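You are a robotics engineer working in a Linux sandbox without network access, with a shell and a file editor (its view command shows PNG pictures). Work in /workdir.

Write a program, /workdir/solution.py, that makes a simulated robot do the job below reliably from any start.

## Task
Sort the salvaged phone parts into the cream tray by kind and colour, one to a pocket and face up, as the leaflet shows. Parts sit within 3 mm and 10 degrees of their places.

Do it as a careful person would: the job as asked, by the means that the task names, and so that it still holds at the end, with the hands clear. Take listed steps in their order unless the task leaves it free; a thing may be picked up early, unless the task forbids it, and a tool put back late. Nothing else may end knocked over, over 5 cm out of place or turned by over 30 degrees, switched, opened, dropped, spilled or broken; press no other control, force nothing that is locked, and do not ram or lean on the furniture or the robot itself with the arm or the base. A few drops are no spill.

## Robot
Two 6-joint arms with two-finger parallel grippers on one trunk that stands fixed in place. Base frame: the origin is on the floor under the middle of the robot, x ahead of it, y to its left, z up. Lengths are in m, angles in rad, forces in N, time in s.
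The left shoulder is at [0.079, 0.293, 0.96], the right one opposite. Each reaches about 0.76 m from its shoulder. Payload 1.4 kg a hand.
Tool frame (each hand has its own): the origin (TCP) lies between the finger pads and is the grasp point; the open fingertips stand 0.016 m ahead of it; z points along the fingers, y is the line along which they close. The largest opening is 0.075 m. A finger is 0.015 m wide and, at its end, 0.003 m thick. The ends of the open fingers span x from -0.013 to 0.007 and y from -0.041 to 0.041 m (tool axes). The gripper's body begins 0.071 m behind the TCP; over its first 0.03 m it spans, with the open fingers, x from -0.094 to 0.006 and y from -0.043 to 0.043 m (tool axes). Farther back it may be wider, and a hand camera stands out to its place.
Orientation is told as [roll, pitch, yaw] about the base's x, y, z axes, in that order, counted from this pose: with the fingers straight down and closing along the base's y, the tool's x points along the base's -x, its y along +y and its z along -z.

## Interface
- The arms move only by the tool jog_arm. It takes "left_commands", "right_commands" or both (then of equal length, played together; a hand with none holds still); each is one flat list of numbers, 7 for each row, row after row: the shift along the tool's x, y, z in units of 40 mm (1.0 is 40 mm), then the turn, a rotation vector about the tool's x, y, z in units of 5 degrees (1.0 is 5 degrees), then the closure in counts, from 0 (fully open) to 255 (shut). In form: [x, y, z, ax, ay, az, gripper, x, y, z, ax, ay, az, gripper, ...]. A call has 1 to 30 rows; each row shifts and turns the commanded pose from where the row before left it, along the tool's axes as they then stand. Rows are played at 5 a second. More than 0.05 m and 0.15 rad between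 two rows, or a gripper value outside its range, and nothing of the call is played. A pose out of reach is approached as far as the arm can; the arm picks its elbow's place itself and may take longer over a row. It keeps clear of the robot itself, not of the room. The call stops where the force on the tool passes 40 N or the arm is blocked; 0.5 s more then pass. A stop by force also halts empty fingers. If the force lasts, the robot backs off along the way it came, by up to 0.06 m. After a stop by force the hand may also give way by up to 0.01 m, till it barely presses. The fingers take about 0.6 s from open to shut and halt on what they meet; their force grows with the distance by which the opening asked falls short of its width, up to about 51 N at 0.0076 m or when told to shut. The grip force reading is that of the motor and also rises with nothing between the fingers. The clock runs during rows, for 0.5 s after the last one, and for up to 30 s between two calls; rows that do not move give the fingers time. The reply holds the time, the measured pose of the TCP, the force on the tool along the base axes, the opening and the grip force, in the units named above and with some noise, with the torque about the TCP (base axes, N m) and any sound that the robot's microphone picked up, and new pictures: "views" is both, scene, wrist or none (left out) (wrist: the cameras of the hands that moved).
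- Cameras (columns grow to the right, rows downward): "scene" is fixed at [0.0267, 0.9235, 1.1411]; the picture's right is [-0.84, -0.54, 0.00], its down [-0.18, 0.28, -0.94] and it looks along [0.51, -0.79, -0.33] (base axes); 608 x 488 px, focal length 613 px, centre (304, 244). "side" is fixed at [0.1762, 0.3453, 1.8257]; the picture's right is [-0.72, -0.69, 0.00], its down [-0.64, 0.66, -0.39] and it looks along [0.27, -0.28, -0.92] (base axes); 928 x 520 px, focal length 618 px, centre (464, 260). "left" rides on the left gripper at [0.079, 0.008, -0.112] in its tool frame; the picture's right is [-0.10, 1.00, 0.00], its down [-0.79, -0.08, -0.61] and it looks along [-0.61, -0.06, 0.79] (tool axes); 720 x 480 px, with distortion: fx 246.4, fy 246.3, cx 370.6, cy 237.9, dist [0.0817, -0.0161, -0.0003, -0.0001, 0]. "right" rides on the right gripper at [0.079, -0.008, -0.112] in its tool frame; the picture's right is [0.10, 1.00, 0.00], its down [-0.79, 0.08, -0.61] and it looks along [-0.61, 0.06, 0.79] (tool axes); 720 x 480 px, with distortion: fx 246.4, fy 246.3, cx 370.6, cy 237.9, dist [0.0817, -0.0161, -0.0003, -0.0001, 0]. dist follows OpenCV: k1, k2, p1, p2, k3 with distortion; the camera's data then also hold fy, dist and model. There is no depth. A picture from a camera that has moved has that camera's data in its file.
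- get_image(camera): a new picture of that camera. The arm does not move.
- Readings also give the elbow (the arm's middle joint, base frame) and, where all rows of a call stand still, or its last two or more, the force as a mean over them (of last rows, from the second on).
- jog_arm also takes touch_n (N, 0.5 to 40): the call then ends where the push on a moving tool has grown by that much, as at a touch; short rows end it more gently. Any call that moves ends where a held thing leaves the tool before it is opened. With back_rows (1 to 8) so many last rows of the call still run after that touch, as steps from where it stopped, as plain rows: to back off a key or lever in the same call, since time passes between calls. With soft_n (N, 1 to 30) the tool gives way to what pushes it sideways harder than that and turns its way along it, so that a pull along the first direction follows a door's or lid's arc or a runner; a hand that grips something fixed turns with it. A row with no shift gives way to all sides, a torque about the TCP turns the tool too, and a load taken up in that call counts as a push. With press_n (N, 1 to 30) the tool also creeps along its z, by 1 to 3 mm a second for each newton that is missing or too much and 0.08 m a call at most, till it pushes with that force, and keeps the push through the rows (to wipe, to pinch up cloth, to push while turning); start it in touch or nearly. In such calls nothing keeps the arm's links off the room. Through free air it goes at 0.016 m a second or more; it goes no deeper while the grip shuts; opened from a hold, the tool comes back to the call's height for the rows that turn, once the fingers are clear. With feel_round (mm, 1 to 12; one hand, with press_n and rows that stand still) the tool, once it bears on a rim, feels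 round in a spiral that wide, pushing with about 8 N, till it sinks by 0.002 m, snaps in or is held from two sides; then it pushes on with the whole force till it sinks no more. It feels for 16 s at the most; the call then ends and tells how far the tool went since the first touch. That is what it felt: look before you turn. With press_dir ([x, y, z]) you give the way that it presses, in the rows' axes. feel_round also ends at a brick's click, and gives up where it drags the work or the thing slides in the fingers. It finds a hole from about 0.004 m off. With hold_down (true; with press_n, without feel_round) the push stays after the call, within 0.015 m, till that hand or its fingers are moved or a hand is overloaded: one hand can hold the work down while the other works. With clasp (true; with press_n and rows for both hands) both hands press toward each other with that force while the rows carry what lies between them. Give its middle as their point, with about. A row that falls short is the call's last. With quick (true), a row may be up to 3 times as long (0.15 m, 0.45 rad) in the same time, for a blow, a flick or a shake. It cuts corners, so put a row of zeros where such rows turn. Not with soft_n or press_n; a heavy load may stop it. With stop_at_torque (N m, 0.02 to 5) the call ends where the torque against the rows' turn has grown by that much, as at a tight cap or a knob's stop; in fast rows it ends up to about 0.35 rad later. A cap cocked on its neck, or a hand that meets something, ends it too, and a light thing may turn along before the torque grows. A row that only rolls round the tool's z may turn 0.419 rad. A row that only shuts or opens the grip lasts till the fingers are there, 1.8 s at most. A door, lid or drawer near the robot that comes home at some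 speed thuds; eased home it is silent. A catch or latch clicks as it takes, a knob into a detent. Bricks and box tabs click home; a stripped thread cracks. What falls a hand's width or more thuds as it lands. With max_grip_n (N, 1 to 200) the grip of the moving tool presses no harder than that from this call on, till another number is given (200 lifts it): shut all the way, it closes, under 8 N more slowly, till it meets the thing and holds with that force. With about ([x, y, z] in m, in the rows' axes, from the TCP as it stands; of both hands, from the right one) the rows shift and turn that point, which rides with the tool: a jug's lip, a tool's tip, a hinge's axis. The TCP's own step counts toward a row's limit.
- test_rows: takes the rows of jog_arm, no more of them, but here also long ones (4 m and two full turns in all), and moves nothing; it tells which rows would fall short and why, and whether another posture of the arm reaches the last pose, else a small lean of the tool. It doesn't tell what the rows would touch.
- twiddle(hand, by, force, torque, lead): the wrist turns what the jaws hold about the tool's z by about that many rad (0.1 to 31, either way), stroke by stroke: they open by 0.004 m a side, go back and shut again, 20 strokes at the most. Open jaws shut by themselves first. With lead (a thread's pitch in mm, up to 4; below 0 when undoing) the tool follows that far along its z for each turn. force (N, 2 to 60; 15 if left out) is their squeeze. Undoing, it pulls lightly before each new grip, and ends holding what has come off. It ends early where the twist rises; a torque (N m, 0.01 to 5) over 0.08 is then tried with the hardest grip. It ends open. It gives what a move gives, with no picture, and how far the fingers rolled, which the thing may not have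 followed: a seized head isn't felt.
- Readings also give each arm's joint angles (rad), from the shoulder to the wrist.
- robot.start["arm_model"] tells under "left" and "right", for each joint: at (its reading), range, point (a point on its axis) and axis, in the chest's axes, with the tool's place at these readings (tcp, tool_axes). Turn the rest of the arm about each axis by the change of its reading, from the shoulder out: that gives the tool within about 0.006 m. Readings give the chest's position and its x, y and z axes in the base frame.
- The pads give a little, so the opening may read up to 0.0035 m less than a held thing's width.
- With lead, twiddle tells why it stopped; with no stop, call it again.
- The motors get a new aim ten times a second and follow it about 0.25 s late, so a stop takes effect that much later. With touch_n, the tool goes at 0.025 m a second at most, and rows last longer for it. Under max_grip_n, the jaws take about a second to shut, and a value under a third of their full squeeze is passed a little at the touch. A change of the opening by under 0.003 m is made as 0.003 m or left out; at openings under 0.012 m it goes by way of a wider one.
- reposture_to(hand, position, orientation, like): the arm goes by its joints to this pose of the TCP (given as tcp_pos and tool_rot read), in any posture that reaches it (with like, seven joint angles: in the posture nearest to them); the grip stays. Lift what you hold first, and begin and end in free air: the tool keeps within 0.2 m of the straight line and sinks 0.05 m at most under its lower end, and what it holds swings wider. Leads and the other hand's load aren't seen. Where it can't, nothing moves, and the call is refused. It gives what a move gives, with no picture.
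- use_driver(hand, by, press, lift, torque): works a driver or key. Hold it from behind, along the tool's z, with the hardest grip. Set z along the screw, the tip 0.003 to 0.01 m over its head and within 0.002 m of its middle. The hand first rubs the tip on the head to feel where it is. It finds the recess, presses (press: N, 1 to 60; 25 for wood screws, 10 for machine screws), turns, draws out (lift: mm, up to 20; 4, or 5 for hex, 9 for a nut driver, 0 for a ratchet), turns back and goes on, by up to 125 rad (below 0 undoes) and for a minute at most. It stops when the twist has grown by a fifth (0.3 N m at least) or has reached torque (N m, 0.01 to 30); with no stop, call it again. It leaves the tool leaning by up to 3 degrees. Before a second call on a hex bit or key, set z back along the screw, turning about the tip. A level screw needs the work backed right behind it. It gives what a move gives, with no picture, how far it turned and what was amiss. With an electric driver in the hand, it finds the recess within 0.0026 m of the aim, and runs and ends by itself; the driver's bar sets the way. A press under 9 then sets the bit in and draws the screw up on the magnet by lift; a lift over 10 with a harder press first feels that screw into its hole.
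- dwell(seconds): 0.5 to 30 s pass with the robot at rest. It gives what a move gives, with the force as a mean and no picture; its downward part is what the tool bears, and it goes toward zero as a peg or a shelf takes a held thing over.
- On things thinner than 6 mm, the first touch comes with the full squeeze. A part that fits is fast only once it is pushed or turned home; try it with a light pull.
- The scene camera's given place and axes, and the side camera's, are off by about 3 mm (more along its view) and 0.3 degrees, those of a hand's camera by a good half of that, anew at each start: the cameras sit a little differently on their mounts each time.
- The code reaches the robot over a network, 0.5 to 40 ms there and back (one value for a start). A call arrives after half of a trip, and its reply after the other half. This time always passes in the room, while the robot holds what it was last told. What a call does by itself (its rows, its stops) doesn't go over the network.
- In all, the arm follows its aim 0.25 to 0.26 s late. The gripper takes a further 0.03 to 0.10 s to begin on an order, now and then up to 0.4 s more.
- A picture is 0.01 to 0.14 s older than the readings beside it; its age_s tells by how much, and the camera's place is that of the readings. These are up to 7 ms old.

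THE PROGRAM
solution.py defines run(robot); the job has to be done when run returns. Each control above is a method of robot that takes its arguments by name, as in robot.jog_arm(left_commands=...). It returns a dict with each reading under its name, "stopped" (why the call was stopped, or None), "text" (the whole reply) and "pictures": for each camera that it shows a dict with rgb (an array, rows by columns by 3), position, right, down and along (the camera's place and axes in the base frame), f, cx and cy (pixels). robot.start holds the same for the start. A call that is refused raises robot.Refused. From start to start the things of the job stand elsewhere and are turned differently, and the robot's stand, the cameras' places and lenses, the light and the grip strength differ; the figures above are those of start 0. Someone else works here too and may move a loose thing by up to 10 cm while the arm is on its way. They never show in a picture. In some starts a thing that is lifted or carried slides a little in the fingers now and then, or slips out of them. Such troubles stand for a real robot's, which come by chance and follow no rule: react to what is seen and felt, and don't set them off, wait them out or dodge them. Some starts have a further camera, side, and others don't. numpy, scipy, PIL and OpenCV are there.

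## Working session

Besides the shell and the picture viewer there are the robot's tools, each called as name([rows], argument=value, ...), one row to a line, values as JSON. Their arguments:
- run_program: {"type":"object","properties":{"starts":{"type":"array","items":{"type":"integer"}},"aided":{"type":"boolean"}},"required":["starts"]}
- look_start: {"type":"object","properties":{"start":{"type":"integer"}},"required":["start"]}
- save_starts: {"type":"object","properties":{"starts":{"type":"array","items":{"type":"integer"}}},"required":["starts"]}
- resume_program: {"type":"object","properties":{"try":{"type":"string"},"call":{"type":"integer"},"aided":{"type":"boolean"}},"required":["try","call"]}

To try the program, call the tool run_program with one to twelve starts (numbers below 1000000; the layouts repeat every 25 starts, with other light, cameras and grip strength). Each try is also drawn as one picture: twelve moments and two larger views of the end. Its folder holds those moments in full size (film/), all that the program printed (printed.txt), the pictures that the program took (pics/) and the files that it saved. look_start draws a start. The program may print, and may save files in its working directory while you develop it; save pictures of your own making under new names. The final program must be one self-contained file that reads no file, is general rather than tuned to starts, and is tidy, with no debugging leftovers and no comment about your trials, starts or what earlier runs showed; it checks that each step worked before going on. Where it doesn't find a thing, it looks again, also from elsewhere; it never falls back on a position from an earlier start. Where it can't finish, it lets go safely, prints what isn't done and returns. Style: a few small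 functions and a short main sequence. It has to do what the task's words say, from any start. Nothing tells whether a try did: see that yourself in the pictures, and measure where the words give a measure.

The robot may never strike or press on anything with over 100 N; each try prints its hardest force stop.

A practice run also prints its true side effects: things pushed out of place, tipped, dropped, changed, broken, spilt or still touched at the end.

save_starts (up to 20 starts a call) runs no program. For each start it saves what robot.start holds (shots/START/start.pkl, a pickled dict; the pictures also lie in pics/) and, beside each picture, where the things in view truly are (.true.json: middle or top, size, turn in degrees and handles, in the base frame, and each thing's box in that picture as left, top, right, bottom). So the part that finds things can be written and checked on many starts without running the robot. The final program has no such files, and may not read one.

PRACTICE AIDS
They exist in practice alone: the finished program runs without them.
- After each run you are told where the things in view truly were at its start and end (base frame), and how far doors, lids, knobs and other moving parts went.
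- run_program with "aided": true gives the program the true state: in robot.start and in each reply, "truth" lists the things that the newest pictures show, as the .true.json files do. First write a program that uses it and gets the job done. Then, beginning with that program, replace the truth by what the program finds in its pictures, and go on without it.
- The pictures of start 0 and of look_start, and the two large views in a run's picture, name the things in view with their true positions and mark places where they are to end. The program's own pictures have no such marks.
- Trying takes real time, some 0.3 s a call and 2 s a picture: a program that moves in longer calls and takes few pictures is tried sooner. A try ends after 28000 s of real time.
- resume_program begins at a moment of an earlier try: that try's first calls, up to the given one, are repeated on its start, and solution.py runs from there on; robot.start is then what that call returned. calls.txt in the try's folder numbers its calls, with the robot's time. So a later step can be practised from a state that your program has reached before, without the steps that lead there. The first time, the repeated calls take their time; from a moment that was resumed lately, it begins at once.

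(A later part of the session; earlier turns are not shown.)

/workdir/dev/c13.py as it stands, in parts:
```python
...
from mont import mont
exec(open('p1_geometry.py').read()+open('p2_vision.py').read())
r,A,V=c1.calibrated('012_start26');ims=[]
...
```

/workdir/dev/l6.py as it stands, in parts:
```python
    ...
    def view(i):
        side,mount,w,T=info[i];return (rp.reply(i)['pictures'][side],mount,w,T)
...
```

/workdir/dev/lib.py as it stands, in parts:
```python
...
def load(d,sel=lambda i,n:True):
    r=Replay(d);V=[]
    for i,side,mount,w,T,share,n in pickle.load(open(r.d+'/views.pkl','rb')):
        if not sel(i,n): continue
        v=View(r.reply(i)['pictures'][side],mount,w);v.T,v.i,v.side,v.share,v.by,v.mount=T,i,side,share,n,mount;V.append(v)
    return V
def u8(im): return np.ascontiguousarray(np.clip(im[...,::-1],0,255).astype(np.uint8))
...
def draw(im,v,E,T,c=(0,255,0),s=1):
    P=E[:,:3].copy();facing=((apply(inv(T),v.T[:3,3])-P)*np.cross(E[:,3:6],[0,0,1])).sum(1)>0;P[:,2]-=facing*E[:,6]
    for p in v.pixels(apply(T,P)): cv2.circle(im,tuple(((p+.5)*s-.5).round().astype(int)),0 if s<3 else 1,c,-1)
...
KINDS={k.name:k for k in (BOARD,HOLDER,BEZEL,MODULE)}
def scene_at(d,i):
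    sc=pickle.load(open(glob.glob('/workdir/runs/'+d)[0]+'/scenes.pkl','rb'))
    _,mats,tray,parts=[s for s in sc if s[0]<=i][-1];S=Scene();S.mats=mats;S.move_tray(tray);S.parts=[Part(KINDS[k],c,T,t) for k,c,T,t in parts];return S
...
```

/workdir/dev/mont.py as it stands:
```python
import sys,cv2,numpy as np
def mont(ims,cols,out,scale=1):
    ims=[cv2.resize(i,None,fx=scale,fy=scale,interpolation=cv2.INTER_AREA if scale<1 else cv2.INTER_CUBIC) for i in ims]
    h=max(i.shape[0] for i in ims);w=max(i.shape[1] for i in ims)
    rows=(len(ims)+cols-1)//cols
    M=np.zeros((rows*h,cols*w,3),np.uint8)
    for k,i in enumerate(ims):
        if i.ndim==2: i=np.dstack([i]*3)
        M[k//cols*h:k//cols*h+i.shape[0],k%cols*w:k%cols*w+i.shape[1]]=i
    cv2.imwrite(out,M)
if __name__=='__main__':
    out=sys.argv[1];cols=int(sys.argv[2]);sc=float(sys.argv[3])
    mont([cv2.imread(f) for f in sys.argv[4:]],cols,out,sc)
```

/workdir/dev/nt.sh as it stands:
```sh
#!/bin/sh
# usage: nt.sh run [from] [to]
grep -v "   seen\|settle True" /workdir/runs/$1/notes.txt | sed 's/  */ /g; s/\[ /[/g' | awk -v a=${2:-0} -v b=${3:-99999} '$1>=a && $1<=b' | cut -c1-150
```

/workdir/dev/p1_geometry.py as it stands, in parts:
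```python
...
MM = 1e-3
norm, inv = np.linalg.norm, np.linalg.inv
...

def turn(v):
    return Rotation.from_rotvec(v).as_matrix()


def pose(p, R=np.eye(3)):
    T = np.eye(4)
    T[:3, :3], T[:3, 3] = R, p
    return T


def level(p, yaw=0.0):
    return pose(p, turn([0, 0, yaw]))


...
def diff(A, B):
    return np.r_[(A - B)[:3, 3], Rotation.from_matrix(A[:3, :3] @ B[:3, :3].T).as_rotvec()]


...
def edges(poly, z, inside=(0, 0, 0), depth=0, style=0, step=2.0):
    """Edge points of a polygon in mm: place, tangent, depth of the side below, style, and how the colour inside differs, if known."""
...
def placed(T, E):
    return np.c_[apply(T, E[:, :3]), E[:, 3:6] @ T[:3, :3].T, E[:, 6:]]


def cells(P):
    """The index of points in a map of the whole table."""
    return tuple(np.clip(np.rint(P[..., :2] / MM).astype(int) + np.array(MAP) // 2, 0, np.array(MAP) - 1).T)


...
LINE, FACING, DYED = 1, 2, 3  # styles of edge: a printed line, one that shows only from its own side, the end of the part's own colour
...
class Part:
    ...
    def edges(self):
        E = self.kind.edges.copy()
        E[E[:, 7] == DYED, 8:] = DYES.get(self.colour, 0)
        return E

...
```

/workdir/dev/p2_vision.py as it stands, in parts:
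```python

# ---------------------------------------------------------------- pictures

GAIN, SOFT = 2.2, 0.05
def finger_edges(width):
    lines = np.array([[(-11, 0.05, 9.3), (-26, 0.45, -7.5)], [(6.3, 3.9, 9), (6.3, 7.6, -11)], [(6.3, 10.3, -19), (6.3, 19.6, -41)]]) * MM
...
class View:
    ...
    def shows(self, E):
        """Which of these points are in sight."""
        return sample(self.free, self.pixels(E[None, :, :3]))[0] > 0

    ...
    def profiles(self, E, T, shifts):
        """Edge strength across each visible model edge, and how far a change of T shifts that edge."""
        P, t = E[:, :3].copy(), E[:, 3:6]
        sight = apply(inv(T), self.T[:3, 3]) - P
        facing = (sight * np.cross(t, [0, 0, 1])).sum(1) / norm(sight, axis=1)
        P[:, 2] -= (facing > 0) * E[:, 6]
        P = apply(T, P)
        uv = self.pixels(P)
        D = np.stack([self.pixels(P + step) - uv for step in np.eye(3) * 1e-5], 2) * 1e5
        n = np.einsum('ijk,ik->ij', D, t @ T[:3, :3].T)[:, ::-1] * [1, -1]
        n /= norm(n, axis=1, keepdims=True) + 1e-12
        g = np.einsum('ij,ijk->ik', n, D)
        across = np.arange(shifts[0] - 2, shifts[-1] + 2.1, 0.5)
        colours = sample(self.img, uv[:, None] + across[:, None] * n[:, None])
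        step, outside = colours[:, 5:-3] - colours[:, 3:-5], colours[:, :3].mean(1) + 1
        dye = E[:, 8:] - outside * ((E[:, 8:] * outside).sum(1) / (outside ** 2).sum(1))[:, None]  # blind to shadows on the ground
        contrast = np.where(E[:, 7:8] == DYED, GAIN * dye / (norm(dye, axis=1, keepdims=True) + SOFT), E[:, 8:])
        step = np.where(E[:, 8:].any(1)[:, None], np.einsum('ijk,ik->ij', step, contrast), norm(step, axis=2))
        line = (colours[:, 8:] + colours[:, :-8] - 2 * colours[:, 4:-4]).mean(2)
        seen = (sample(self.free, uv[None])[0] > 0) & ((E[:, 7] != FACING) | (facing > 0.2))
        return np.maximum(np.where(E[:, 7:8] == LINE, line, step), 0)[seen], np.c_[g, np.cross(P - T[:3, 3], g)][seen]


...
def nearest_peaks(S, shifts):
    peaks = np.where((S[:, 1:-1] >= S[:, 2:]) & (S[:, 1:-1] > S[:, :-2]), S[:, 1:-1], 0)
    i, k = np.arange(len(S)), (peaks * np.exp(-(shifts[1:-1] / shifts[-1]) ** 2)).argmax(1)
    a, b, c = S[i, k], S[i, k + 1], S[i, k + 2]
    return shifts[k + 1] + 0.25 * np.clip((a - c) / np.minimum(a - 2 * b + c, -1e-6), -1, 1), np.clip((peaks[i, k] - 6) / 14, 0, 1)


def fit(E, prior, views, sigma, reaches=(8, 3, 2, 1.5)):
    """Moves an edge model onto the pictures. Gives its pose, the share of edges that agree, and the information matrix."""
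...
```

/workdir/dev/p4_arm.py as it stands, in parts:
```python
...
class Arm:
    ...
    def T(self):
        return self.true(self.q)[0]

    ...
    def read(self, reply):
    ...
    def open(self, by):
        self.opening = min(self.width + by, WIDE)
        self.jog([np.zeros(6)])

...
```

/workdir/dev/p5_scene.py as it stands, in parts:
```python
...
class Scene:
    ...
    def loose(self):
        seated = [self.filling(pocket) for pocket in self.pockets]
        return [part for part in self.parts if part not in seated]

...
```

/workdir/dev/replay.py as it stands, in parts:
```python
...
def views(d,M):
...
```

View /workdir/dev/m1.png

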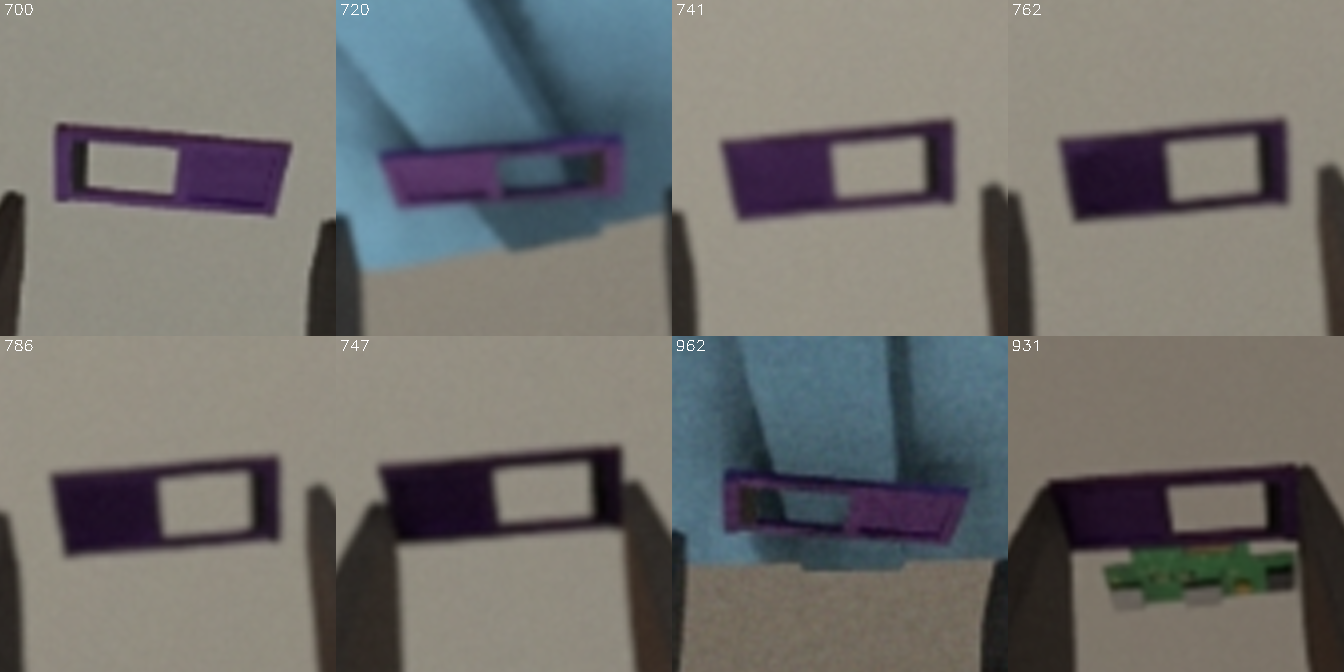

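```bash
cd /workdir/dev; python - <<'E'
s=open('p2_vision.py').read()
s=s.replace("""        step, outside = colours[:, 5:-3] - colours[:, 3:-5], colours[:, :3].mean(1) + 1
        dye = E[:, 8:] - outside * ((E[:, 8:] * outside).sum(1) / (outside ** 2).sum(1))[:, None]  # blind to shadows on the ground
        contrast = np.where(E[:, 7:8] == DYED, GAIN * dye / (norm(dye, axis=1, keepdims=True) + SOFT), E[:, 8:])
""","""        step, outside = colours[:, 5:-3] - colours[:, 3:-5], unit(colours[:, :3].mean(1) + 1)
        dye = unit(E[:, 8:] - outside * (E[:, 8:] * outside).sum(1, keepdims=True))  # a contrast that is blind to shadows on the ground
        contrast = np.where(E[:, 7:8] == DYED, GAIN * dye - SOFT * outside, E[:, 8:])
""")
s=s.replace("""        n = np.einsum('ijk,ik->ij', D, t @ T[:3, :3].T)[:, ::-1] * [1, -1]
        n /= norm(n, axis=1, keepdims=True) + 1e-12
""","""        n = unit(np.einsum('ijk,ik->ij', D, t @ T[:3, :3].T)[:, ::-1] * [1, -1])
""")
open('p2_vision.py','w').write(s)
s=open('p1_geometry.py').read()
s=s.replace("def turn(v):","""def unit(v):
    return v / (norm(v, axis=-1, keepdims=True) + 1e-12)


def turn(v):""")
open('p1_geometry.py','w').write(s)
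E
(for a in "2 0.1" "2 0.2" ; do echo $a; python l7.py $a; done > o1.txt &
for a in "2 0.35" "1.5 0.2"; do echo $a; python l7.py $a; done > o2.txt; wait); cat o1.txt o2.txt
```

```text
2 0.1
red old [52.6 61.2 77.9] new [65.4 70.9 80.9] false [ 3.6  8.7 12.6] hand [84.8 68.7 68.2 80.9 85.8 84.2 79.9]
yellow old [21.6 47.3 70.8] new [57.1 59.7 75.4] false [ 5.5 13.3 22.7] hand [73.3 73.8 77.1 74.5 41.2]
purple old [27.3 32.1 56.3] new [30.8 37.  61. ] false [4.2 6.6 8.1] hand [41.8 79.2 36.5 23.7 33.5 62.9 52.3]
2 0.2
red old [52.6 61.2 77.9] new [60.9 67.  81.2] false [ 5.7  9.9 12.3] hand [84.  69.1 69.  78.7 84.  85.3 78.4]
yellow old [21.6 47.3 70.8] new [49.5 56.5 75.3] false [ 4.9 16.6 19.6] hand [71.6 71.5 72.6 72.8 39.3]
purple old [27.3 32.1 56.3] new [55.7 57.1 72.7] false [ 6.  10.4 15.8] hand [55.8 82.2 54.1 50.  58.2 75.3 65.9]
2 0.35
red old [52.6 61.2 77.9] new [61.1 65.  80.6] false [ 9.4 14.4 16.4] hand [82.4 71.9 66.4 75.9 82.4 85.  77.2]
yellow old [21.6 47.3 70.8] new [45.5 54.6 72.5] false [ 5.8 17.7 26.1] hand [66.4 69.4 65.  69.7 37.5]
purple old [27.3 32.1 56.3] new [54.  64.5 73.6] false [10.7 16.8 18.1] hand [60.3 80.9 55.  63.8 70.2 78.2 66.9]
1.5 0.2
red old [52.6 61.2 77.9] new [60.8 65.9 79.2] false [ 4.7  8.8 12.4] hand [81.  67.3 65.  74.3 81.4 82.9 76.2]
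yellow old [21.6 47.3 70.8] new [45.1 49.8 70.8] false [ 5.  13.4 18.4] hand [64.2 64.6 67.1 69.8 37. ]
purple old [27.3 32.1 56.3] new [41.8 43.3 64.6] false [4.5 9.4 9.6] hand [47.3 76.5 47.3 47.2 53.2 69.1 59.1]
```

```bash
cd /workdir/dev; sed -i 's/^GAIN, SOFT = 2.2, 0.05$//; s/GAIN \* dye - SOFT \* outside/2.2 * dye - 0.22 * outside/' p2_vision.py; python - <<'E'
s=open('p2_vision.py').read()
s=s.replace("pictures\n\n\ndef finger_edges","pictures\n\ndef finger_edges")
open('p2_vision.py','w').write(s)
E
head -5 p2_vision.py; grep -n "tray is not seen" ../runs/022*/notes.txt | head -5; cat > l9.py <<'E'
from lib import *
def unhidden(sc,E,view):
    sight = view.T[:3, 3] - E[:, :3]
    rays = E[:, :3] + sight / norm(sight[:, :2], axis=1, keepdims=True) * np.array([2, 3, 5, 8, 12, 17])[:, None, None] * MM
    return E[(rays[..., 2] - E[:,6] > sc.ground[cells(rays)].T - 0.0005).all(0)]
def sight(view,landmarks):
    centre, steepness = pose((view.T @ inv(view.mount))[:3, 3]), view.steepness(landmarks[:, :3]) * view.shows(landmarks)
    landmarks = landmarks[steepness > np.clip(np.sort(steepness)[-80], 0.25, 0.4)]
    if len(landmarks) < 40: return 0,0,np.zeros(6),landmarks,centre
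    T, share, H = fit(placed(inv(centre), landmarks), centre, [view], [0.0025] * 3 + [0.008] * 3, (12, 5, 3, 2, 1.5))
    return share,len(landmarks),diff(T,centre)*1e3,placed(inv(centre), landmarks),T
ims=[]
for d in ('022_start35','022_start43'):
    info=pickle.load(open('../runs/'+d+'/views.pkl','rb'));ids=[i for i,_,_,_,T,s,n in info if s and s<.5 and i>60];ids=ids[::max(1,len(ids)//22)]
    for i in ids:
        v,=load(d,lambda j,n:j==i);sc=scene_at(d,i);L=sc.landmarks()
        a=sight(v,L);b=sight(v,unhidden(sc,L,v))
        print(d[-2:],i,v.share,'cam',(v.T[:3,3]*1e3).round(),'all',round(a[0],2),a[1],a[2][:3],'unhidden',round(b[0],2),b[1],b[2][:3])
        if v.share<.39 and len(ims)<4 and b[1] and v.T[0,3]>-.15:
            im=u8(cv2.resize(v.lens['rgb'],None,fx=2,fy=2));draw(im,v,b[3],b[4],(0,255,0),2);ims.append(im[100:660,200:1240])
mont(ims,2,'m1.png')
E
rm -f m1.png; python l9.py
```

```text
# ---------------------------------------------------------------- pictures

def finger_edges(width):
../runs/022_start43/notes.txt:893:1381 FAILED the tray is not seen
../runs/022_start43/notes.txt:1052:1583 FAILED the tray is not seen
../runs/022_start43/notes.txt:1064:1608 FAILED the tray is not seen
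35 110 0.48 cam [-307.  -18.  106.] all 0.5 79 [ 0.6  0.2 -0.2] unhidden 0.5 79 [ 0.6  0.2 -0.2]
35 171 0.32 cam [-270. -114.   59.] all 0.32 40 [-0.8 -3.1 -5.3] unhidden 0 0 [0. 0. 0.]
35 718 0.49 cam [-25. 303. 100.] all 0.51 79 [-0.6  0.3  1.1] unhidden 0.54 79 [-0.6  1.3 -0.5]
35 765 0.47 cam [-251.  140.  171.] all 0.55 166 [ 0.6  0.4 -0.3] unhidden 0.58 146 [ 1.  -0.   0.2]
35 811 0.48 cam [-251.  140.  170.] all 0.58 163 [0.5 0.2 0.3] unhidden 0.61 144 [ 0.8  0.3 -0. ]
35 873 0.49 cam [-215. -249.  102.] all 0.58 79 [ 0.5 -0.3 -0.4] unhidden 0.69 79 [-0.  -0.5  0.1]
35 904 0.38 cam [-270. -230.   82.] all 0.55 79 [0.  1.2 0.7] unhidden 0.46 65 [-0.5  4.   1.2]
35 942 0.4 cam [-295.  100.  135.] all 0.49 79 [ 0.1 -0.7 -0.5] unhidden 0.48 79 [-0.5 -0.1  0. ]
35 1403 0.46 cam [-62. 404. 156.] all 0.47 133 [ 0.5 -0.5  0.5] unhidden 0.45 116 [ 0.3 -0.6  0.4]
35 1472 0.44 cam [-252.  139.  171.] all 0.52 186 [ 0.2 -0.2  1. ] unhidden 0.56 161 [0.7 0.  0.3]
35 1488 0.49 cam [-227.  186.  169.] all 0.47 85 [-0.5  0.7  0.7] unhidden 0.52 66 [-0.8  1.   1.1]
35 1510 0.49 cam [-225.  185.  169.] all 0.47 85 [-0.3  0.8  0.7] unhidden 0.51 66 [-0.6  1.   1. ]
35 1523 0.24 cam [-229.  193.  162.] all 0.24 41 [ 0.7 -0.1 -0.3] unhidden 0 0 [0. 0. 0.]
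35 1541 0.44 cam [-248.  138.  172.] all 0.52 194 [ 2.7 -0.9 -0.6] unhidden 0.57 164 [ 2.9 -0.8 -0.5]
35 1556 0.47 cam [-227.  185.  171.] all 0.46 88 [-0.1  0.6  0.6] unhidden 0.49 69 [-0.6  0.8  0.9]
35 1574 0.43 cam [-250.  138.  173.] all 0.51 192 [ 2.1 -0.8 -0.6] unhidden 0.55 164 [ 2.3 -0.7 -0.7]
35 1630 0.48 cam [-135.  106.   98.] all 0.53 295 [ 0.1 -0.  -0. ] unhidden 0.54 246 [ 0.   0.  -0.1]
35 1678 0.45 cam [-42.  32.  71.] all 0.46 133 [-0.3 -1.   0.4] unhidden 0.48 109 [-0.2 -1.1  0.4]
35 1737 0.4 cam [-223.  208.  192.] all 0.47 322 [ 0.8 -0.4 -0.6] unhidden 0.52 270 [ 0.2 -0.3  0.7]
35 1824 0.46 cam [ -31. -480.  104.] all 0.59 79 [ 0.1 -2.6  0.4] unhidden 0.69 56 [ 0.  -2.2  0.4]
35 1905 0.49 cam [-70.  89. 118.] all 0.51 372 [ 0.   0.1 -0. ] unhidden 0.54 334 [ 0.1  0.  -0.1]
35 1933 0.49 cam [-141.  206.  190.] all 0.55 406 [ 0.  -0.1 -0.2] unhidden 0.59 355 [-0.  -0.1 -0.1]
35 1960 0.45 cam [-224. -424.  190.] all 0.61 152 [-1.3 -0.3 -1.1] unhidden 0.75 103 [-1.2 -0.9 -1.2]
35 2006 0.48 cam [ -30. -481.  106.] all 0.59 79 [-0.  -2.2  0.5] unhidden 0.69 72 [ 0.4 -1.8  0.6]
35 2081 0.49 cam [ -9. 262. 116.] all 0.51 176 [-0.2 -0.2  0.1] unhidden 0.57 150 [-0.1 -0.1  0.1]
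43 564 0.39 cam [-208.  372.  116.] all 0.39 79 [ 0.8 -0.6 -1. ] unhidden 0.39 79 [ 0.8 -0.6 -1. ]
43 1145 0.33 cam [-152. -389.  133.] all 0.46 79 [-0.9  0.5 -2.2] unhidden 0.59 79 [-0.7  0.3 -2.5]
43 1240 0.49 cam [-174.  111.  136.] all 0.54 426 [-0.2 -0.2  0.3] unhidden 0.58 375 [-0.  -0.6 -0.3]
43 1389 0.48 cam [-240.   73.  170.] all 0.52 190 [-0.3  0.1  0.6] unhidden 0.51 170 [-0.1 -0.   0.5]
43 1398 0.49 cam [-159. -138.   86.] all 0.52 83 [-0.2 -0.1  0.3] unhidden 0.59 79 [-0.2 -0.2  0.5]
43 1411 0.45 cam [-159. -136.   87.] all 0.5 84 [-0.1 -0.5  0.1] unhidden 0.57 79 [-0.2  0.   0.5]
43 1419 0.48 cam [-216.   44.  168.] all 0.53 326 [-0.1 -0.   0.2] unhidden 0.54 301 [-0.1 -0.   0.1]
43 1432 0.48 cam [-216.   44.  168.] all 0.52 333 [-0.1 -0.   0.2] unhidden 0.53 308 [-0.1 -0.1  0.1]
43 1446 0.46 cam [-215.   45.  168.] all 0.51 330 [-0.1 -0.   0.3] unhidden 0.52 305 [-0.1 -0.   0.3]
43 1468 0.48 cam [-241.    7.  169.] all 0.51 167 [-0.1 -0.1  0.1] unhidden 0.49 147 [-0.1 -0.1  0.1]
43 1508 0.45 cam [-240.    5.  171.] all 0.52 178 [-0.   0.1  0.3] unhidden 0.51 155 [0.  0.1 0.3]
43 1530 0.45 cam [-224.  396.  132.] all 0.46 79 [ 0.4 -0.4 -0.1] unhidden 0.49 79 [ 0.6 -0.4 -0.1]
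43 1582 0.38 cam [-104.   94.   56.] all 0.38 84 [-2.7  1.   1.8] unhidden 0.38 79 [-2.6  0.9  1.3]
43 1597 0.33 cam [-159.  -95.   56.] all 0.33 79 [ 0.9  0.9 -1.3] unhidden 0.51 55 [-1.3 -2.1  0.3]
43 1619 0.46 cam [-216.  110.  169.] all 0.49 259 [-3.3 -1.8 -0.1] unhidden 0.51 229 [-3.  -1.9 -0.6]
43 1624 0.46 cam [-158.  -89.   51.] all 0.46 68 [-0.3 -0.3  0.1] unhidden 0.54 44 [-0.2 -0.3  0.1]
43 1633 0.38 cam [-100.   92.   54.] all 0.38 92 [0.  0.3 0.1] unhidden 0.35 83 [0.  0.3 0.2]
43 1638 0.39 cam [-101.   94.   75.] all 0.39 121 [0.4 0.7 1.6] unhidden 0.39 113 [0.4 0.7 1.6]
43 1651 0.46 cam [-242.    5.  171.] all 0.52 160 [-0.2  0.2 -0.4] unhidden 0.52 135 [ 0.2  0.2 -0.3]
43 1660 0.47 cam [-162. -139.   86.] all 0.5 87 [-0.1  0.1 -0. ] unhidden 0.53 79 [-0.1  0.2  0.2]
43 1668 0.44 cam [-216.   44.  171.] all 0.5 376 [-0.3  0.8  1.8] unhidden 0.5 325 [0.2 0.8 1. ]
43 1677 0.46 cam [-243.    5.  168.] all 0.51 170 [-0.2  0.2 -0.1] unhidden 0.51 145 [-0.   0.2 -0.2]
43 1686 0.46 cam [-159. -138.   86.] all 0.49 88 [0.2 0.4 0. ] unhidden 0.53 79 [-0.1  0.3  0.6]
43 1694 0.46 cam [-216.   42.  170.] all 0.5 390 [ 0.1 -0.1 -0.1] unhidden 0.51 339 [ 0.6 -0.2 -1. ]
43 1703 0.47 cam [-242.    3.  168.] all 0.52 171 [-0.1  0.2 -0.2] unhidden 0.52 144 [ 0.2  0.2 -0.2]
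43 1713 0.41 cam [-160. -135.   86.] all 0.48 90 [ 0.1  0.  -0. ] unhidden 0.52 79 [ 0.4  0.5 -0.5]
43 1726 0.48 cam [-160. -137.   87.] all 0.51 94 [0.1 0.4 0.2] unhidden 0.55 79 [-0.1  0.4  0.3]
43 1734 0.47 cam [-217.   40.  168.] all 0.51 386 [-0.1  0.1  0.3] unhidden 0.5 335 [ 0.7 -0.1 -0.8]
43 1744 0.48 cam [-241.    4.  170.] all 0.55 187 [0.2 0.2 0.2] unhidden 0.56 160 [0.4 0.2 0.2]
43 1753 0.46 cam [-160. -139.   87.] all 0.5 90 [0.  0.  0.1] unhidden 0.53 79 [0.  0.1 0.1]
43 1766 0.48 cam [-159. -137.   88.] all 0.51 97 [ 0.1  0.3 -0. ] unhidden 0.55 79 [0.1 0.4 0. ]
```

View /workdir/dev/m1.png

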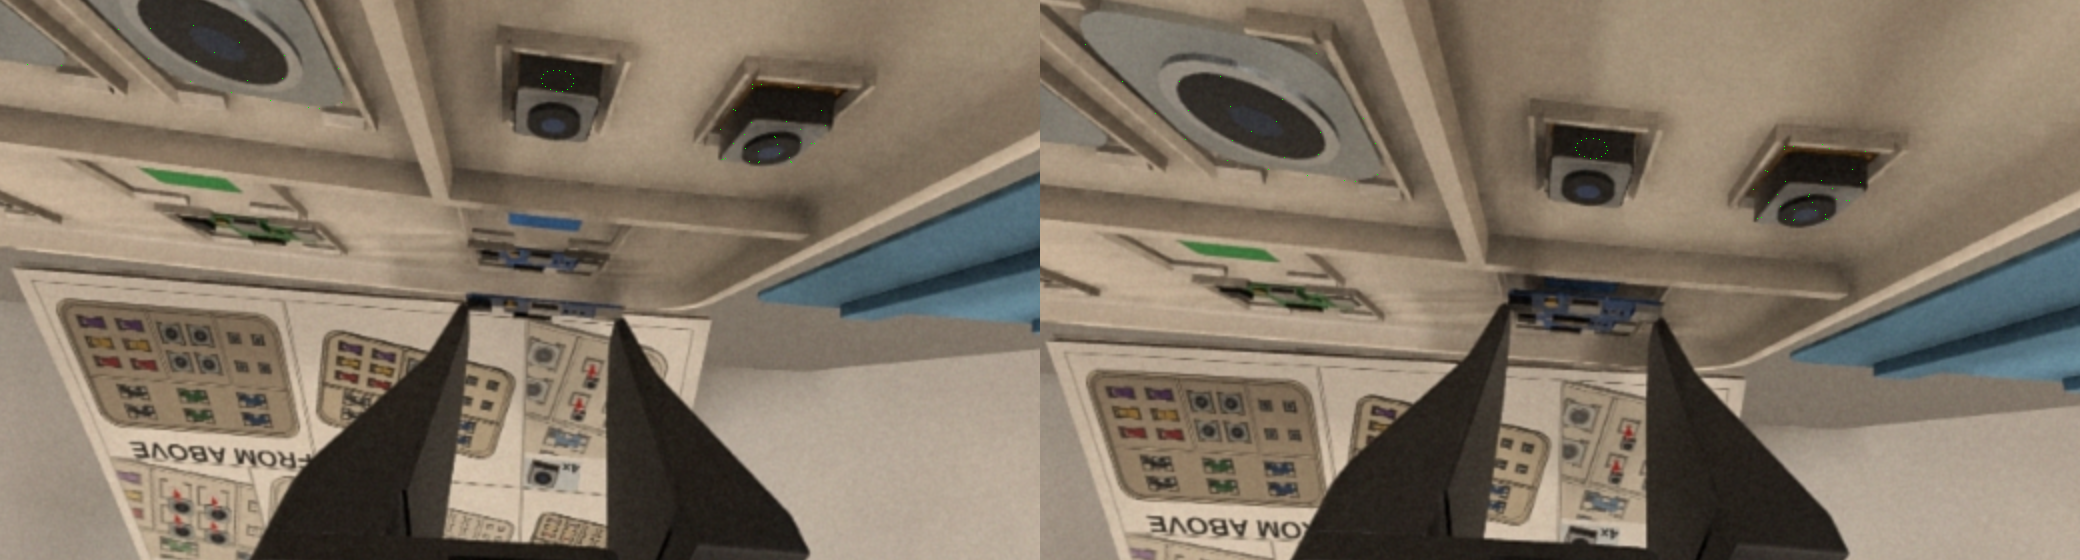

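```bash
cd /workdir/dev; grep -n "module" ../runs/022_start43/notes.txt | grep -v "seen" | sed 's/  */ /g; s/\[ /[/g' | cut -c1-140 | awk '{split($1,a,":"); if (a[2]>1100 && a[2]<1400) print}' | head -70
```

```text
706:1163 PLAN module [80.5 197.8 -6.7 -4. -0.7 563.6] 0.7 ('left', 16, 0, 0) to [-17.4 135.5 0. ] s 0.9
707:1166 locate module black share 0.75 moved [0.1 -0.4 -0.2 0.6] z -6.9 tilt 0.4 | loc 0.9 [0. -1.2 1.5] view 1165
709:1168 locate module black share 0.7 moved [0.2 -0.1 0. -18.5] z -7.0 tilt 0.4 | loc 0.86 [0.6 -0.5 1.4] view 1167
718:1180 RELEASE module [-0.1 -0.2 1.2 0.6 -52.7 2.2] tip z 4.9
720:1183 locate module black share 0.61 moved [1.2 0.7 0. -2.2] z 0.0 tilt 0.2 | loc 0.6 [-0.3 -0.4 1.2] view 1182
721:1183 LIES module [1. 0.5 0. -1. -2.5 0. ] seated
722:1183 PLAN module [-115.6 327.5 -4.1 -2.9 -6.6 1502.8] 0.7 ('left', 8, 3, 0) to [-17.4 97.3 0. ] s 1.0
723:1185 locate module black share 0.8 moved [1.3 -1.6 0.2 42.4] z -3.8 tilt 0.4 | loc 0.68 [0.4 0.2 1. ] view 1184
725:1188 locate module black share 0.64 moved [0.4 -0.3 -0. -21.2] z -4.0 tilt 0.4 | loc 0.65 [0.3 -0. 1.7] view 1187
734:1198 RELEASE module [0.5 -0.3 3.2 -15.4 -21.3 1558.1] tip z 4.8
736:1201 locate module black share 0.68 moved [-0.9 0.1 0.1 9.3] z 0.1 tilt 0.4 | loc 0.59 [-0.4 -0. 0.8] view 1200
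737:1201 LIES module [-0.4 -0.3 0.1 -8.2 -2. 1567.3] seated
738:1201 PLAN module [-128.2 436.2 -6.7 10.7 -5.3 1185.2] 0.77 ('left', 8, 0, 0) to [-68.5 135.5 0. ] s 1.0
739:1203 locate module black share 0.82 moved [-1.1 -0.6 -0.3 11.4] z -7.0 tilt 0.4 | loc None view 1202
741:1206 locate module black share 0.74 moved [0.2 -0.2 0. 21.4] z -7.0 tilt 0.3 | loc None view 1205
750:1218 RELEASE module [0.1 -0.3 3.5 2.4 -16.4 -14.6] tip z 4.8
752:1221 locate module black share 0.65 moved [0.6 -0.1 0.5 8.4] z 0.5 tilt 0.4 | loc 0.52 [-0.1 -0.5 1.3] view 1220
753:1221 LIES module [0.7 -0.4 0.5 -3.1 -7. -6.2] seated
754:1221 PLAN module [-149.5 -279.2 -6.7 -2.8 4.9 775.4] 0.67 ('left', 32, 3, 0) to [-68.5 97.3 0. ] s 1.1
755:1223 locate module black share 0.62 moved [-1.4 0.5 7.8 2.9] z 1.1 tilt 2.2 | loc None view 1222
757:1225 locate module black share 0.6 moved [0. 0.5 -0.2 8.4] z 0.9 tilt 3.1 | loc None view 1224
766:1236 RELEASE module [-0.1 -0.3 4.4 -46.9 -42.2 1579.3] tip z 6.4
768:1239 locate module black share 0.66 moved [5.2 0.3 1.7 -46.1] z 1.7 tilt 15.2 | loc 0.54 [0.3 0.1 -0.1] view 1238
769:1239 LIES module [5.1 -0.1 1.7 -210.1 -205.3 1523.7] NOT SEATED
770:1239 PLAN module [-63.5 97.2 1.7 -210.1 -205.3 1523.7] 0.53 ('left', 16, 3, 0) to [-68.5 97.3 0. ] s 1.1
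771:1241 locate module black share 0.75 moved [-0.2 0.1 0. 23.2] z 1.7 tilt 14.6 | loc 0.49 [0.1 0.1 1.3] view 1240
773:1243 locate module black share 0.58 moved [0. -0.1 -0. 4.3] z 1.6 tilt 14.7 | loc 0.51 [0.2 0.1 0.8] view 1242
782:1261 RELEASE module [0.4 -0.2 3.1 -200.6 -209. 1600.8] tip z 7.0
784:1264 locate module black share 0.65 moved [0.1 -0.1 0. -75.8] z 0.0 tilt 0.0 | loc 0.52 [0.5 0.7 0.4] view 1263
785:1264 LIES module [0.5 -0.3 0. -0.4 0.1 1534.9] seated
797:1277 locate module black share 0.75 moved [0.4 -0. -0.6 -9.4] z -0.1 tilt 0.7 | loc 0.56 [0.6 -0. 0.7] view 1265
800:1277 locate module black share 0.62 moved [-0.1 0.1 -0.1 -314.7] z 0.1 tilt 0.1 | loc 0.65 [-0.5 -0.1 1.4] view 1267
801:1277 locate module black share 0.73 moved [0.1 -0. -0.1 28.1] z -0.1 tilt 0.8 | loc 0.65 [-0.5 -0.1 1.4] view 1267
803:1277 locate module black share 0.65 moved [0.1 -0. 0. 7.4] z 0.0 tilt 0.6 | loc 0.56 [0.6 -0. 0.7] view 1265
804:1277 locate module None share 0.37 moved [2.8 4.2 -0.1 -14.5] z -0.2 tilt 0.3 | loc 0.67 [0. 0.3 1. ] view 1274
805:1277 locate module None share 0.31 moved [2.7 -1.5 -0.3 15.1] z -0.4 tilt 0.2 | loc 0.58 [-0.1 0.1 -0.1] view 1269
806:1277 locate module None share 0.34 moved [1.7 1. -0.7 -149.2] z 2.0 tilt 15.3 | loc 0.65 [-0.5 -0.1 1.4] view 1267
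807:1277 locate module None share 0.36 moved [5.7 -3.2 -2.5 -262.1] z 0.2 tilt 0.1 | loc 0.65 [-0.6 0.8 0.1] view 1271
808:1277 locate module black share 0.32 moved [1. -2.2 0.2 3. ] z 0.0 tilt 0.1 | loc 0.67 [0. 0.3 1. ] view 1274
809:1277 locate module black share 0.35 moved [1. 3.2 -0.3 -3.1] z -0.5 tilt 0.3 | loc 0.58 [-0.1 0.1 -0.1] view 1269
826:1277 FINAL module module [1.1 0.5 -0.1 -6.3 -12.2 28.2] 0.58 True
827:1277 FINAL module module [-0.4 -0.1 0.1 1.3 -2.1 1252.6] 0.5 False
828:1277 FINAL module module [1.1 -0.4 -0.1 -0.1 -12.8 -15.6] 0.6 True
829:1277 FINAL module module [0.6 -0.3 0. -8. -8. 1542.3] 0.52 True
```

```bash
cd /workdir/dev; ./nt.sh 022_start43 1277 1400 | grep -v "FINAL\|^1277 locate" | head -90
```

```text
1277 base [('left', array([-436.8, -63. , -725.2]), np.float64(2.2763884382898723)), ('right', array([-420.2, -60.7, -729.3]), np.float64(5.8671220550
1277 PLAN blue board [203.4 -398. 2.9 -11.5 3. -394.4] 0.42 ('right', 50, 0, 0) to [47.8 100.3 0. ] s 1.1
1280 locate board black share 0.52 moved [-0.7 3. -0.2 14.3] z 2.6 tilt 0.6 | loc None view 1279
1280 FAILED it is not there
1280 EXAMINE [203.4 -398. 2.9]
1286 there blue board [205. -397.6 2.6 -10. 1.7 -399. ] 0.47 False
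1286 PLAN blue board [205. -397.6 2.6 -10. 1.7 -399. ] 0.47 ('right', 50, 0, 0) to [47.8 100.3 0. ] s 0.8
1288 locate board black share 0.56 moved [0.4 0.1 0.4 -4.9] z 3.1 tilt 1.1 | loc None view 1287
1291 locate board black share 0.54 moved [-3.4 0.9 -0.1 11.4] z 2.9 tilt 0.6 | loc None view 1290
1291 FAILED it is not there
1291 EXAMINE [205.4 -397.6 3. ]
1298 there blue board [204.9 -397.4 2.6 -6.8 6.6 -398.5] 0.45 False
1298 PLAN blue board [204.9 -397.4 2.6 -6.8 6.6 -398.5] 0.45 ('right', 50, 0, 0) to [47.8 100.3 0. ] s 0.8
1300 locate board black share 0.56 moved [0.4 1.1 0.6 4.6] z 3.1 tilt 0.8 | loc None view 1299
1303 locate board black share 0.52 moved [-3.4 1.1 -0. -2.9] z 3.0 tilt 0.8 | loc None view 1302
1303 FAILED it is not there
1303 EXAMINE [205.2 -396.3 3. ]
1310 there blue board [204.6 -397.5 2.5 -10.3 5.6 -398.6] 0.47 False
1310 PLAN blue board [204.6 -397.5 2.5 -10.3 5.6 -398.6] 0.47 ('right', 50, 0, 0) to [47.8 100.3 0. ] s 0.7
1312 locate board black share 0.56 moved [1.2 0.6 0.6 6.8] z 3.2 tilt 0.8 | loc None view 1311
1315 locate board black share 0.53 moved [-3.6 1.7 -0.2 4.7] z 2.8 tilt 0.8 | loc None view 1314
1315 FAILED it is not there
1315 EXAMINE [205.8 -396.9 3. ]
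1322 there blue board [204.5 -397.5 2.5 -7.3 5.8 -395.9] 0.45 False
1322 PLAN blue board [204.5 -397.5 2.5 -7.3 5.8 -395.9] 0.45 ('right', 50, 0, 0) to [47.8 100.3 0. ] s 0.6
1324 locate board black share 0.54 moved [0.6 1.3 0.4 12.6] z 3.0 tilt 0.6 | loc None view 1323
1324 FAILED it is not there
1324 EXAMINE [204.5 -397.5 2.5]
1330 there blue board [204.4 -397.7 2.5 -10.7 8.1 -400.7] 0.47 False
1330 PLAN blue board [204.4 -397.7 2.5 -10.7 8.1 -400.7] 0.47 ('right', 50, 0, 0) to [47.8 100.3 0. ] s 0.7
1332 locate board black share 0.58 moved [0.8 1.2 0.6 -4.1] z 3.1 tilt 0.9 | loc None view 1331
1335 locate board black share 0.5 moved [-4.8 2.3 -0.2 37.6] z 2.8 tilt 0.3 | loc None view 1334
1335 FAILED it is not there
1335 EXAMINE [205.2 -396.5 3. ]
1342 there blue board [204.6 -397.6 2.5 -7.4 4. -399.4] 0.43 False
1342 PLAN blue board [204.6 -397.6 2.5 -7.4 4. -399.4] 0.43 ('right', 50, 0, 0) to [47.8 100.3 0. ] s 0.6
1344 locate board black share 0.59 moved [0.4 1.5 0.4 -4.4] z 2.9 tilt 1.0 | loc None view 1343
1347 locate board black share 0.54 moved [-2.8 1.8 -0.2 21.9] z 2.8 tilt 0.9 | loc None view 1346
1347 FAILED it is not there
1347 EXAMINE [205. -396.1 3. ]
1354 there blue board [205. -397.6 2.4 -6.7 5.3 -397.9] 0.43 False
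1354 PLAN blue board [205. -397.6 2.4 -6.7 5.3 -397.9] 0.43 ('right', 50, 0, 0) to [47.8 100.3 0. ] s 0.4
1356 locate board black share 0.55 moved [0.5 1.3 0.5 -6.9] z 2.9 tilt 0.7 | loc None view 1355
1356 FAILED it is not there
1356 EXAMINE [205. -397.6 2.4]
1362 there blue board [206.5 -396.2 2.9 0.9 -8. -392.3] 0.44 False
1362 PLAN blue board [206.5 -396.2 2.9 0.9 -8. -392.3] 0.44 ('right', 50, 0, 0) to [47.8 100.3 0. ] s 0.4
1364 locate board black share 0.55 moved [-1.2 -0.8 0.1 -1.4] z 3.0 tilt 0.8 | loc None view 1363
1364 FAILED it is not there
1364 EXAMINE [206.5 -396.2 2.9]
1370 there blue board [204.9 -397.5 2.5 -10.2 8.2 -399. ] 0.45 False
1370 PLAN blue board [204.9 -397.5 2.5 -10.2 8.2 -399. ] 0.45 ('right', 50, 0, 0) to [47.8 100.3 0. ] s 0.5
1372 locate board black share 0.56 moved [0.3 1.3 0.5 5.9] z 3.0 tilt 0.9 | loc None view 1371
1375 locate board black share 0.57 moved [-0.9 1.1 0. -4.4] z 3.0 tilt 1.0 | loc None view 1374
1378 shut 43.2 tip [201.6 -393.5 1.7]
1381 obs 0.32 [2.3 -1.1 -1.5]
1381 FAILED the tray is not seen
1387 EXAMINE [-169.5 60.1 -7. ]
1394 there green board [-170.9 -9.1 -7.1 4. 4.4 1582.1] 0.68 False
1394 there blue board [-168.1 64.4 -7.3 -4.1 6.2 1558.8] 0.52 False
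1394 PLAN green board [-170.9 -9.1 -7.1 4. 4.4 1582.1] 0.68 ('right', 27, 0, 0) to [47.8 0. 0. ] s 0.8
1397 locate board green share 0.82 moved [0.8 -0.3 0.4 2.1] z -6.7 tilt 0.5 | loc 0.57 [1. 0.7 -0.4] view 1396
1399 locate board black share 0.81 moved [-0.3 0.1 0.6 -6. ] z -6.4 tilt 0.4 | loc 0.49 [1.3 0.5 -0.2] view 1398
1399 FAILED it is not there
1399 EXAMINE [-170.1 -9.4 -7. ]
```

```bash
cd /workdir/dev; cat > l10.py <<'E'
from lib import *
def sight(view,landmarks):
    centre, steepness = pose((view.T @ inv(view.mount))[:3, 3]), view.steepness(landmarks[:, :3]) * view.shows(landmarks)
    landmarks = landmarks[steepness > np.clip(np.sort(steepness)[-80], 0.25, 0.4)]
    if len(landmarks) < 40: return 0,0,np.zeros(6)
    T, share, H = fit(placed(inv(centre), landmarks), centre, [view], [0.0025] * 3 + [0.008] * 3, (12, 5, 3, 2, 1.5))
    return share,len(landmarks),diff(T,centre)*1e3
dice=np.random.default_rng(0);out=[];G={}
for d in ('022_start35','022_start43'):
    info=pickle.load(open('../runs/'+d+'/views.pkl','rb'));ids=[i for i,_,_,_,T,s,n in info if s and 60<i<1500];ids=ids[::max(1,len(ids)//70)]
    for i in ids:
        v,=load(d,lambda j,n:j==i);sc=scene_at(d,i);L=sc.landmarks();a=sight(v,L)
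        for k in range(3):
            r,t=dice.uniform([.012,0],[.06,6.28]);b=sight(v,placed(level([r*np.cos(t),r*np.sin(t),0],dice.normal()*.05),L));out.append((a[0],a[1],b[0],b[1],r))
        for p in sc.parts:
            if p not in sc.loose() and v.shows(placed(p.T,p.edges)).all() and v.steepness(p.T[:3,3])>.4:
                E=p.edges.copy();sh=np.arange(-1.5,1.6,.5)
                for j0,j1 in zip(range(0,len(E),8),range(8,len(E)+8,8)):
                    S,J=v.profiles(E[j0:j1],p.T,sh)
                    if len(S): e,w=nearest_peaks(S,sh);G.setdefault((p.kind.name,j0),[]).extend(w*np.exp(-(e/.7)**2))
o=np.array(out)
for lo,hi in((40,70),(70,100),(100,200),(200,999)):
    t=o[(o[:,1]>=lo)&(o[:,1]<hi),0];f=o[(o[:,3]>=lo)&(o[:,3]<hi),2];print(lo,hi,'true',len(t)//3,np.percentile(t,[0,5,25,50])*100,'false',len(f),np.percentile(f,[50,90,98,100])*100)
for k in KINDS: print(k,[(j,int(np.mean(g)*100)) for (n,j),g in G.items() if n==k])
E
python l10.py
```

```text
40 70 true 7 [50.1 50.1 57.5 64.3] false 16 [22.5 39.  42.9 44.3]
70 100 true 31 [36.5 42.  52.9 70.5] false 110 [19.7 27.2 37.  46.3]
100 200 true 60 [46.7 55.  58.4 67.9] false 174 [15.6 24.8 37.3 96. ]
200 999 true 53 [52.  55.  59.5 68.4] false 146 [12.1 18.9 24.9 78.4]
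board [(0, 42), (8, 73), (16, 48), (24, 78), (32, 30), (40, 42), (48, 77), (56, 53), (64, 64), (72, 84), (80, 75), (88, 60), (96, 18), (104, 51)]
holder [(0, 64), (8, 66), (16, 66), (24, 56), (32, 48), (40, 70), (48, 40), (56, 61), (64, 31), (72, 26), (80, 31)]
bezel [(0, 51), (8, 55), (16, 53), (24, 48), (32, 45), (40, 47), (48, 66), (56, 69), (64, 73), (72, 46), (80, 15)]
module [(0, 44), (8, 37), (16, 45), (24, 84), (32, 81), (40, 79), (48, 47), (56, 41), (64, 58), (72, 70), (80, 68), (88, 57), (96, 32)]
```

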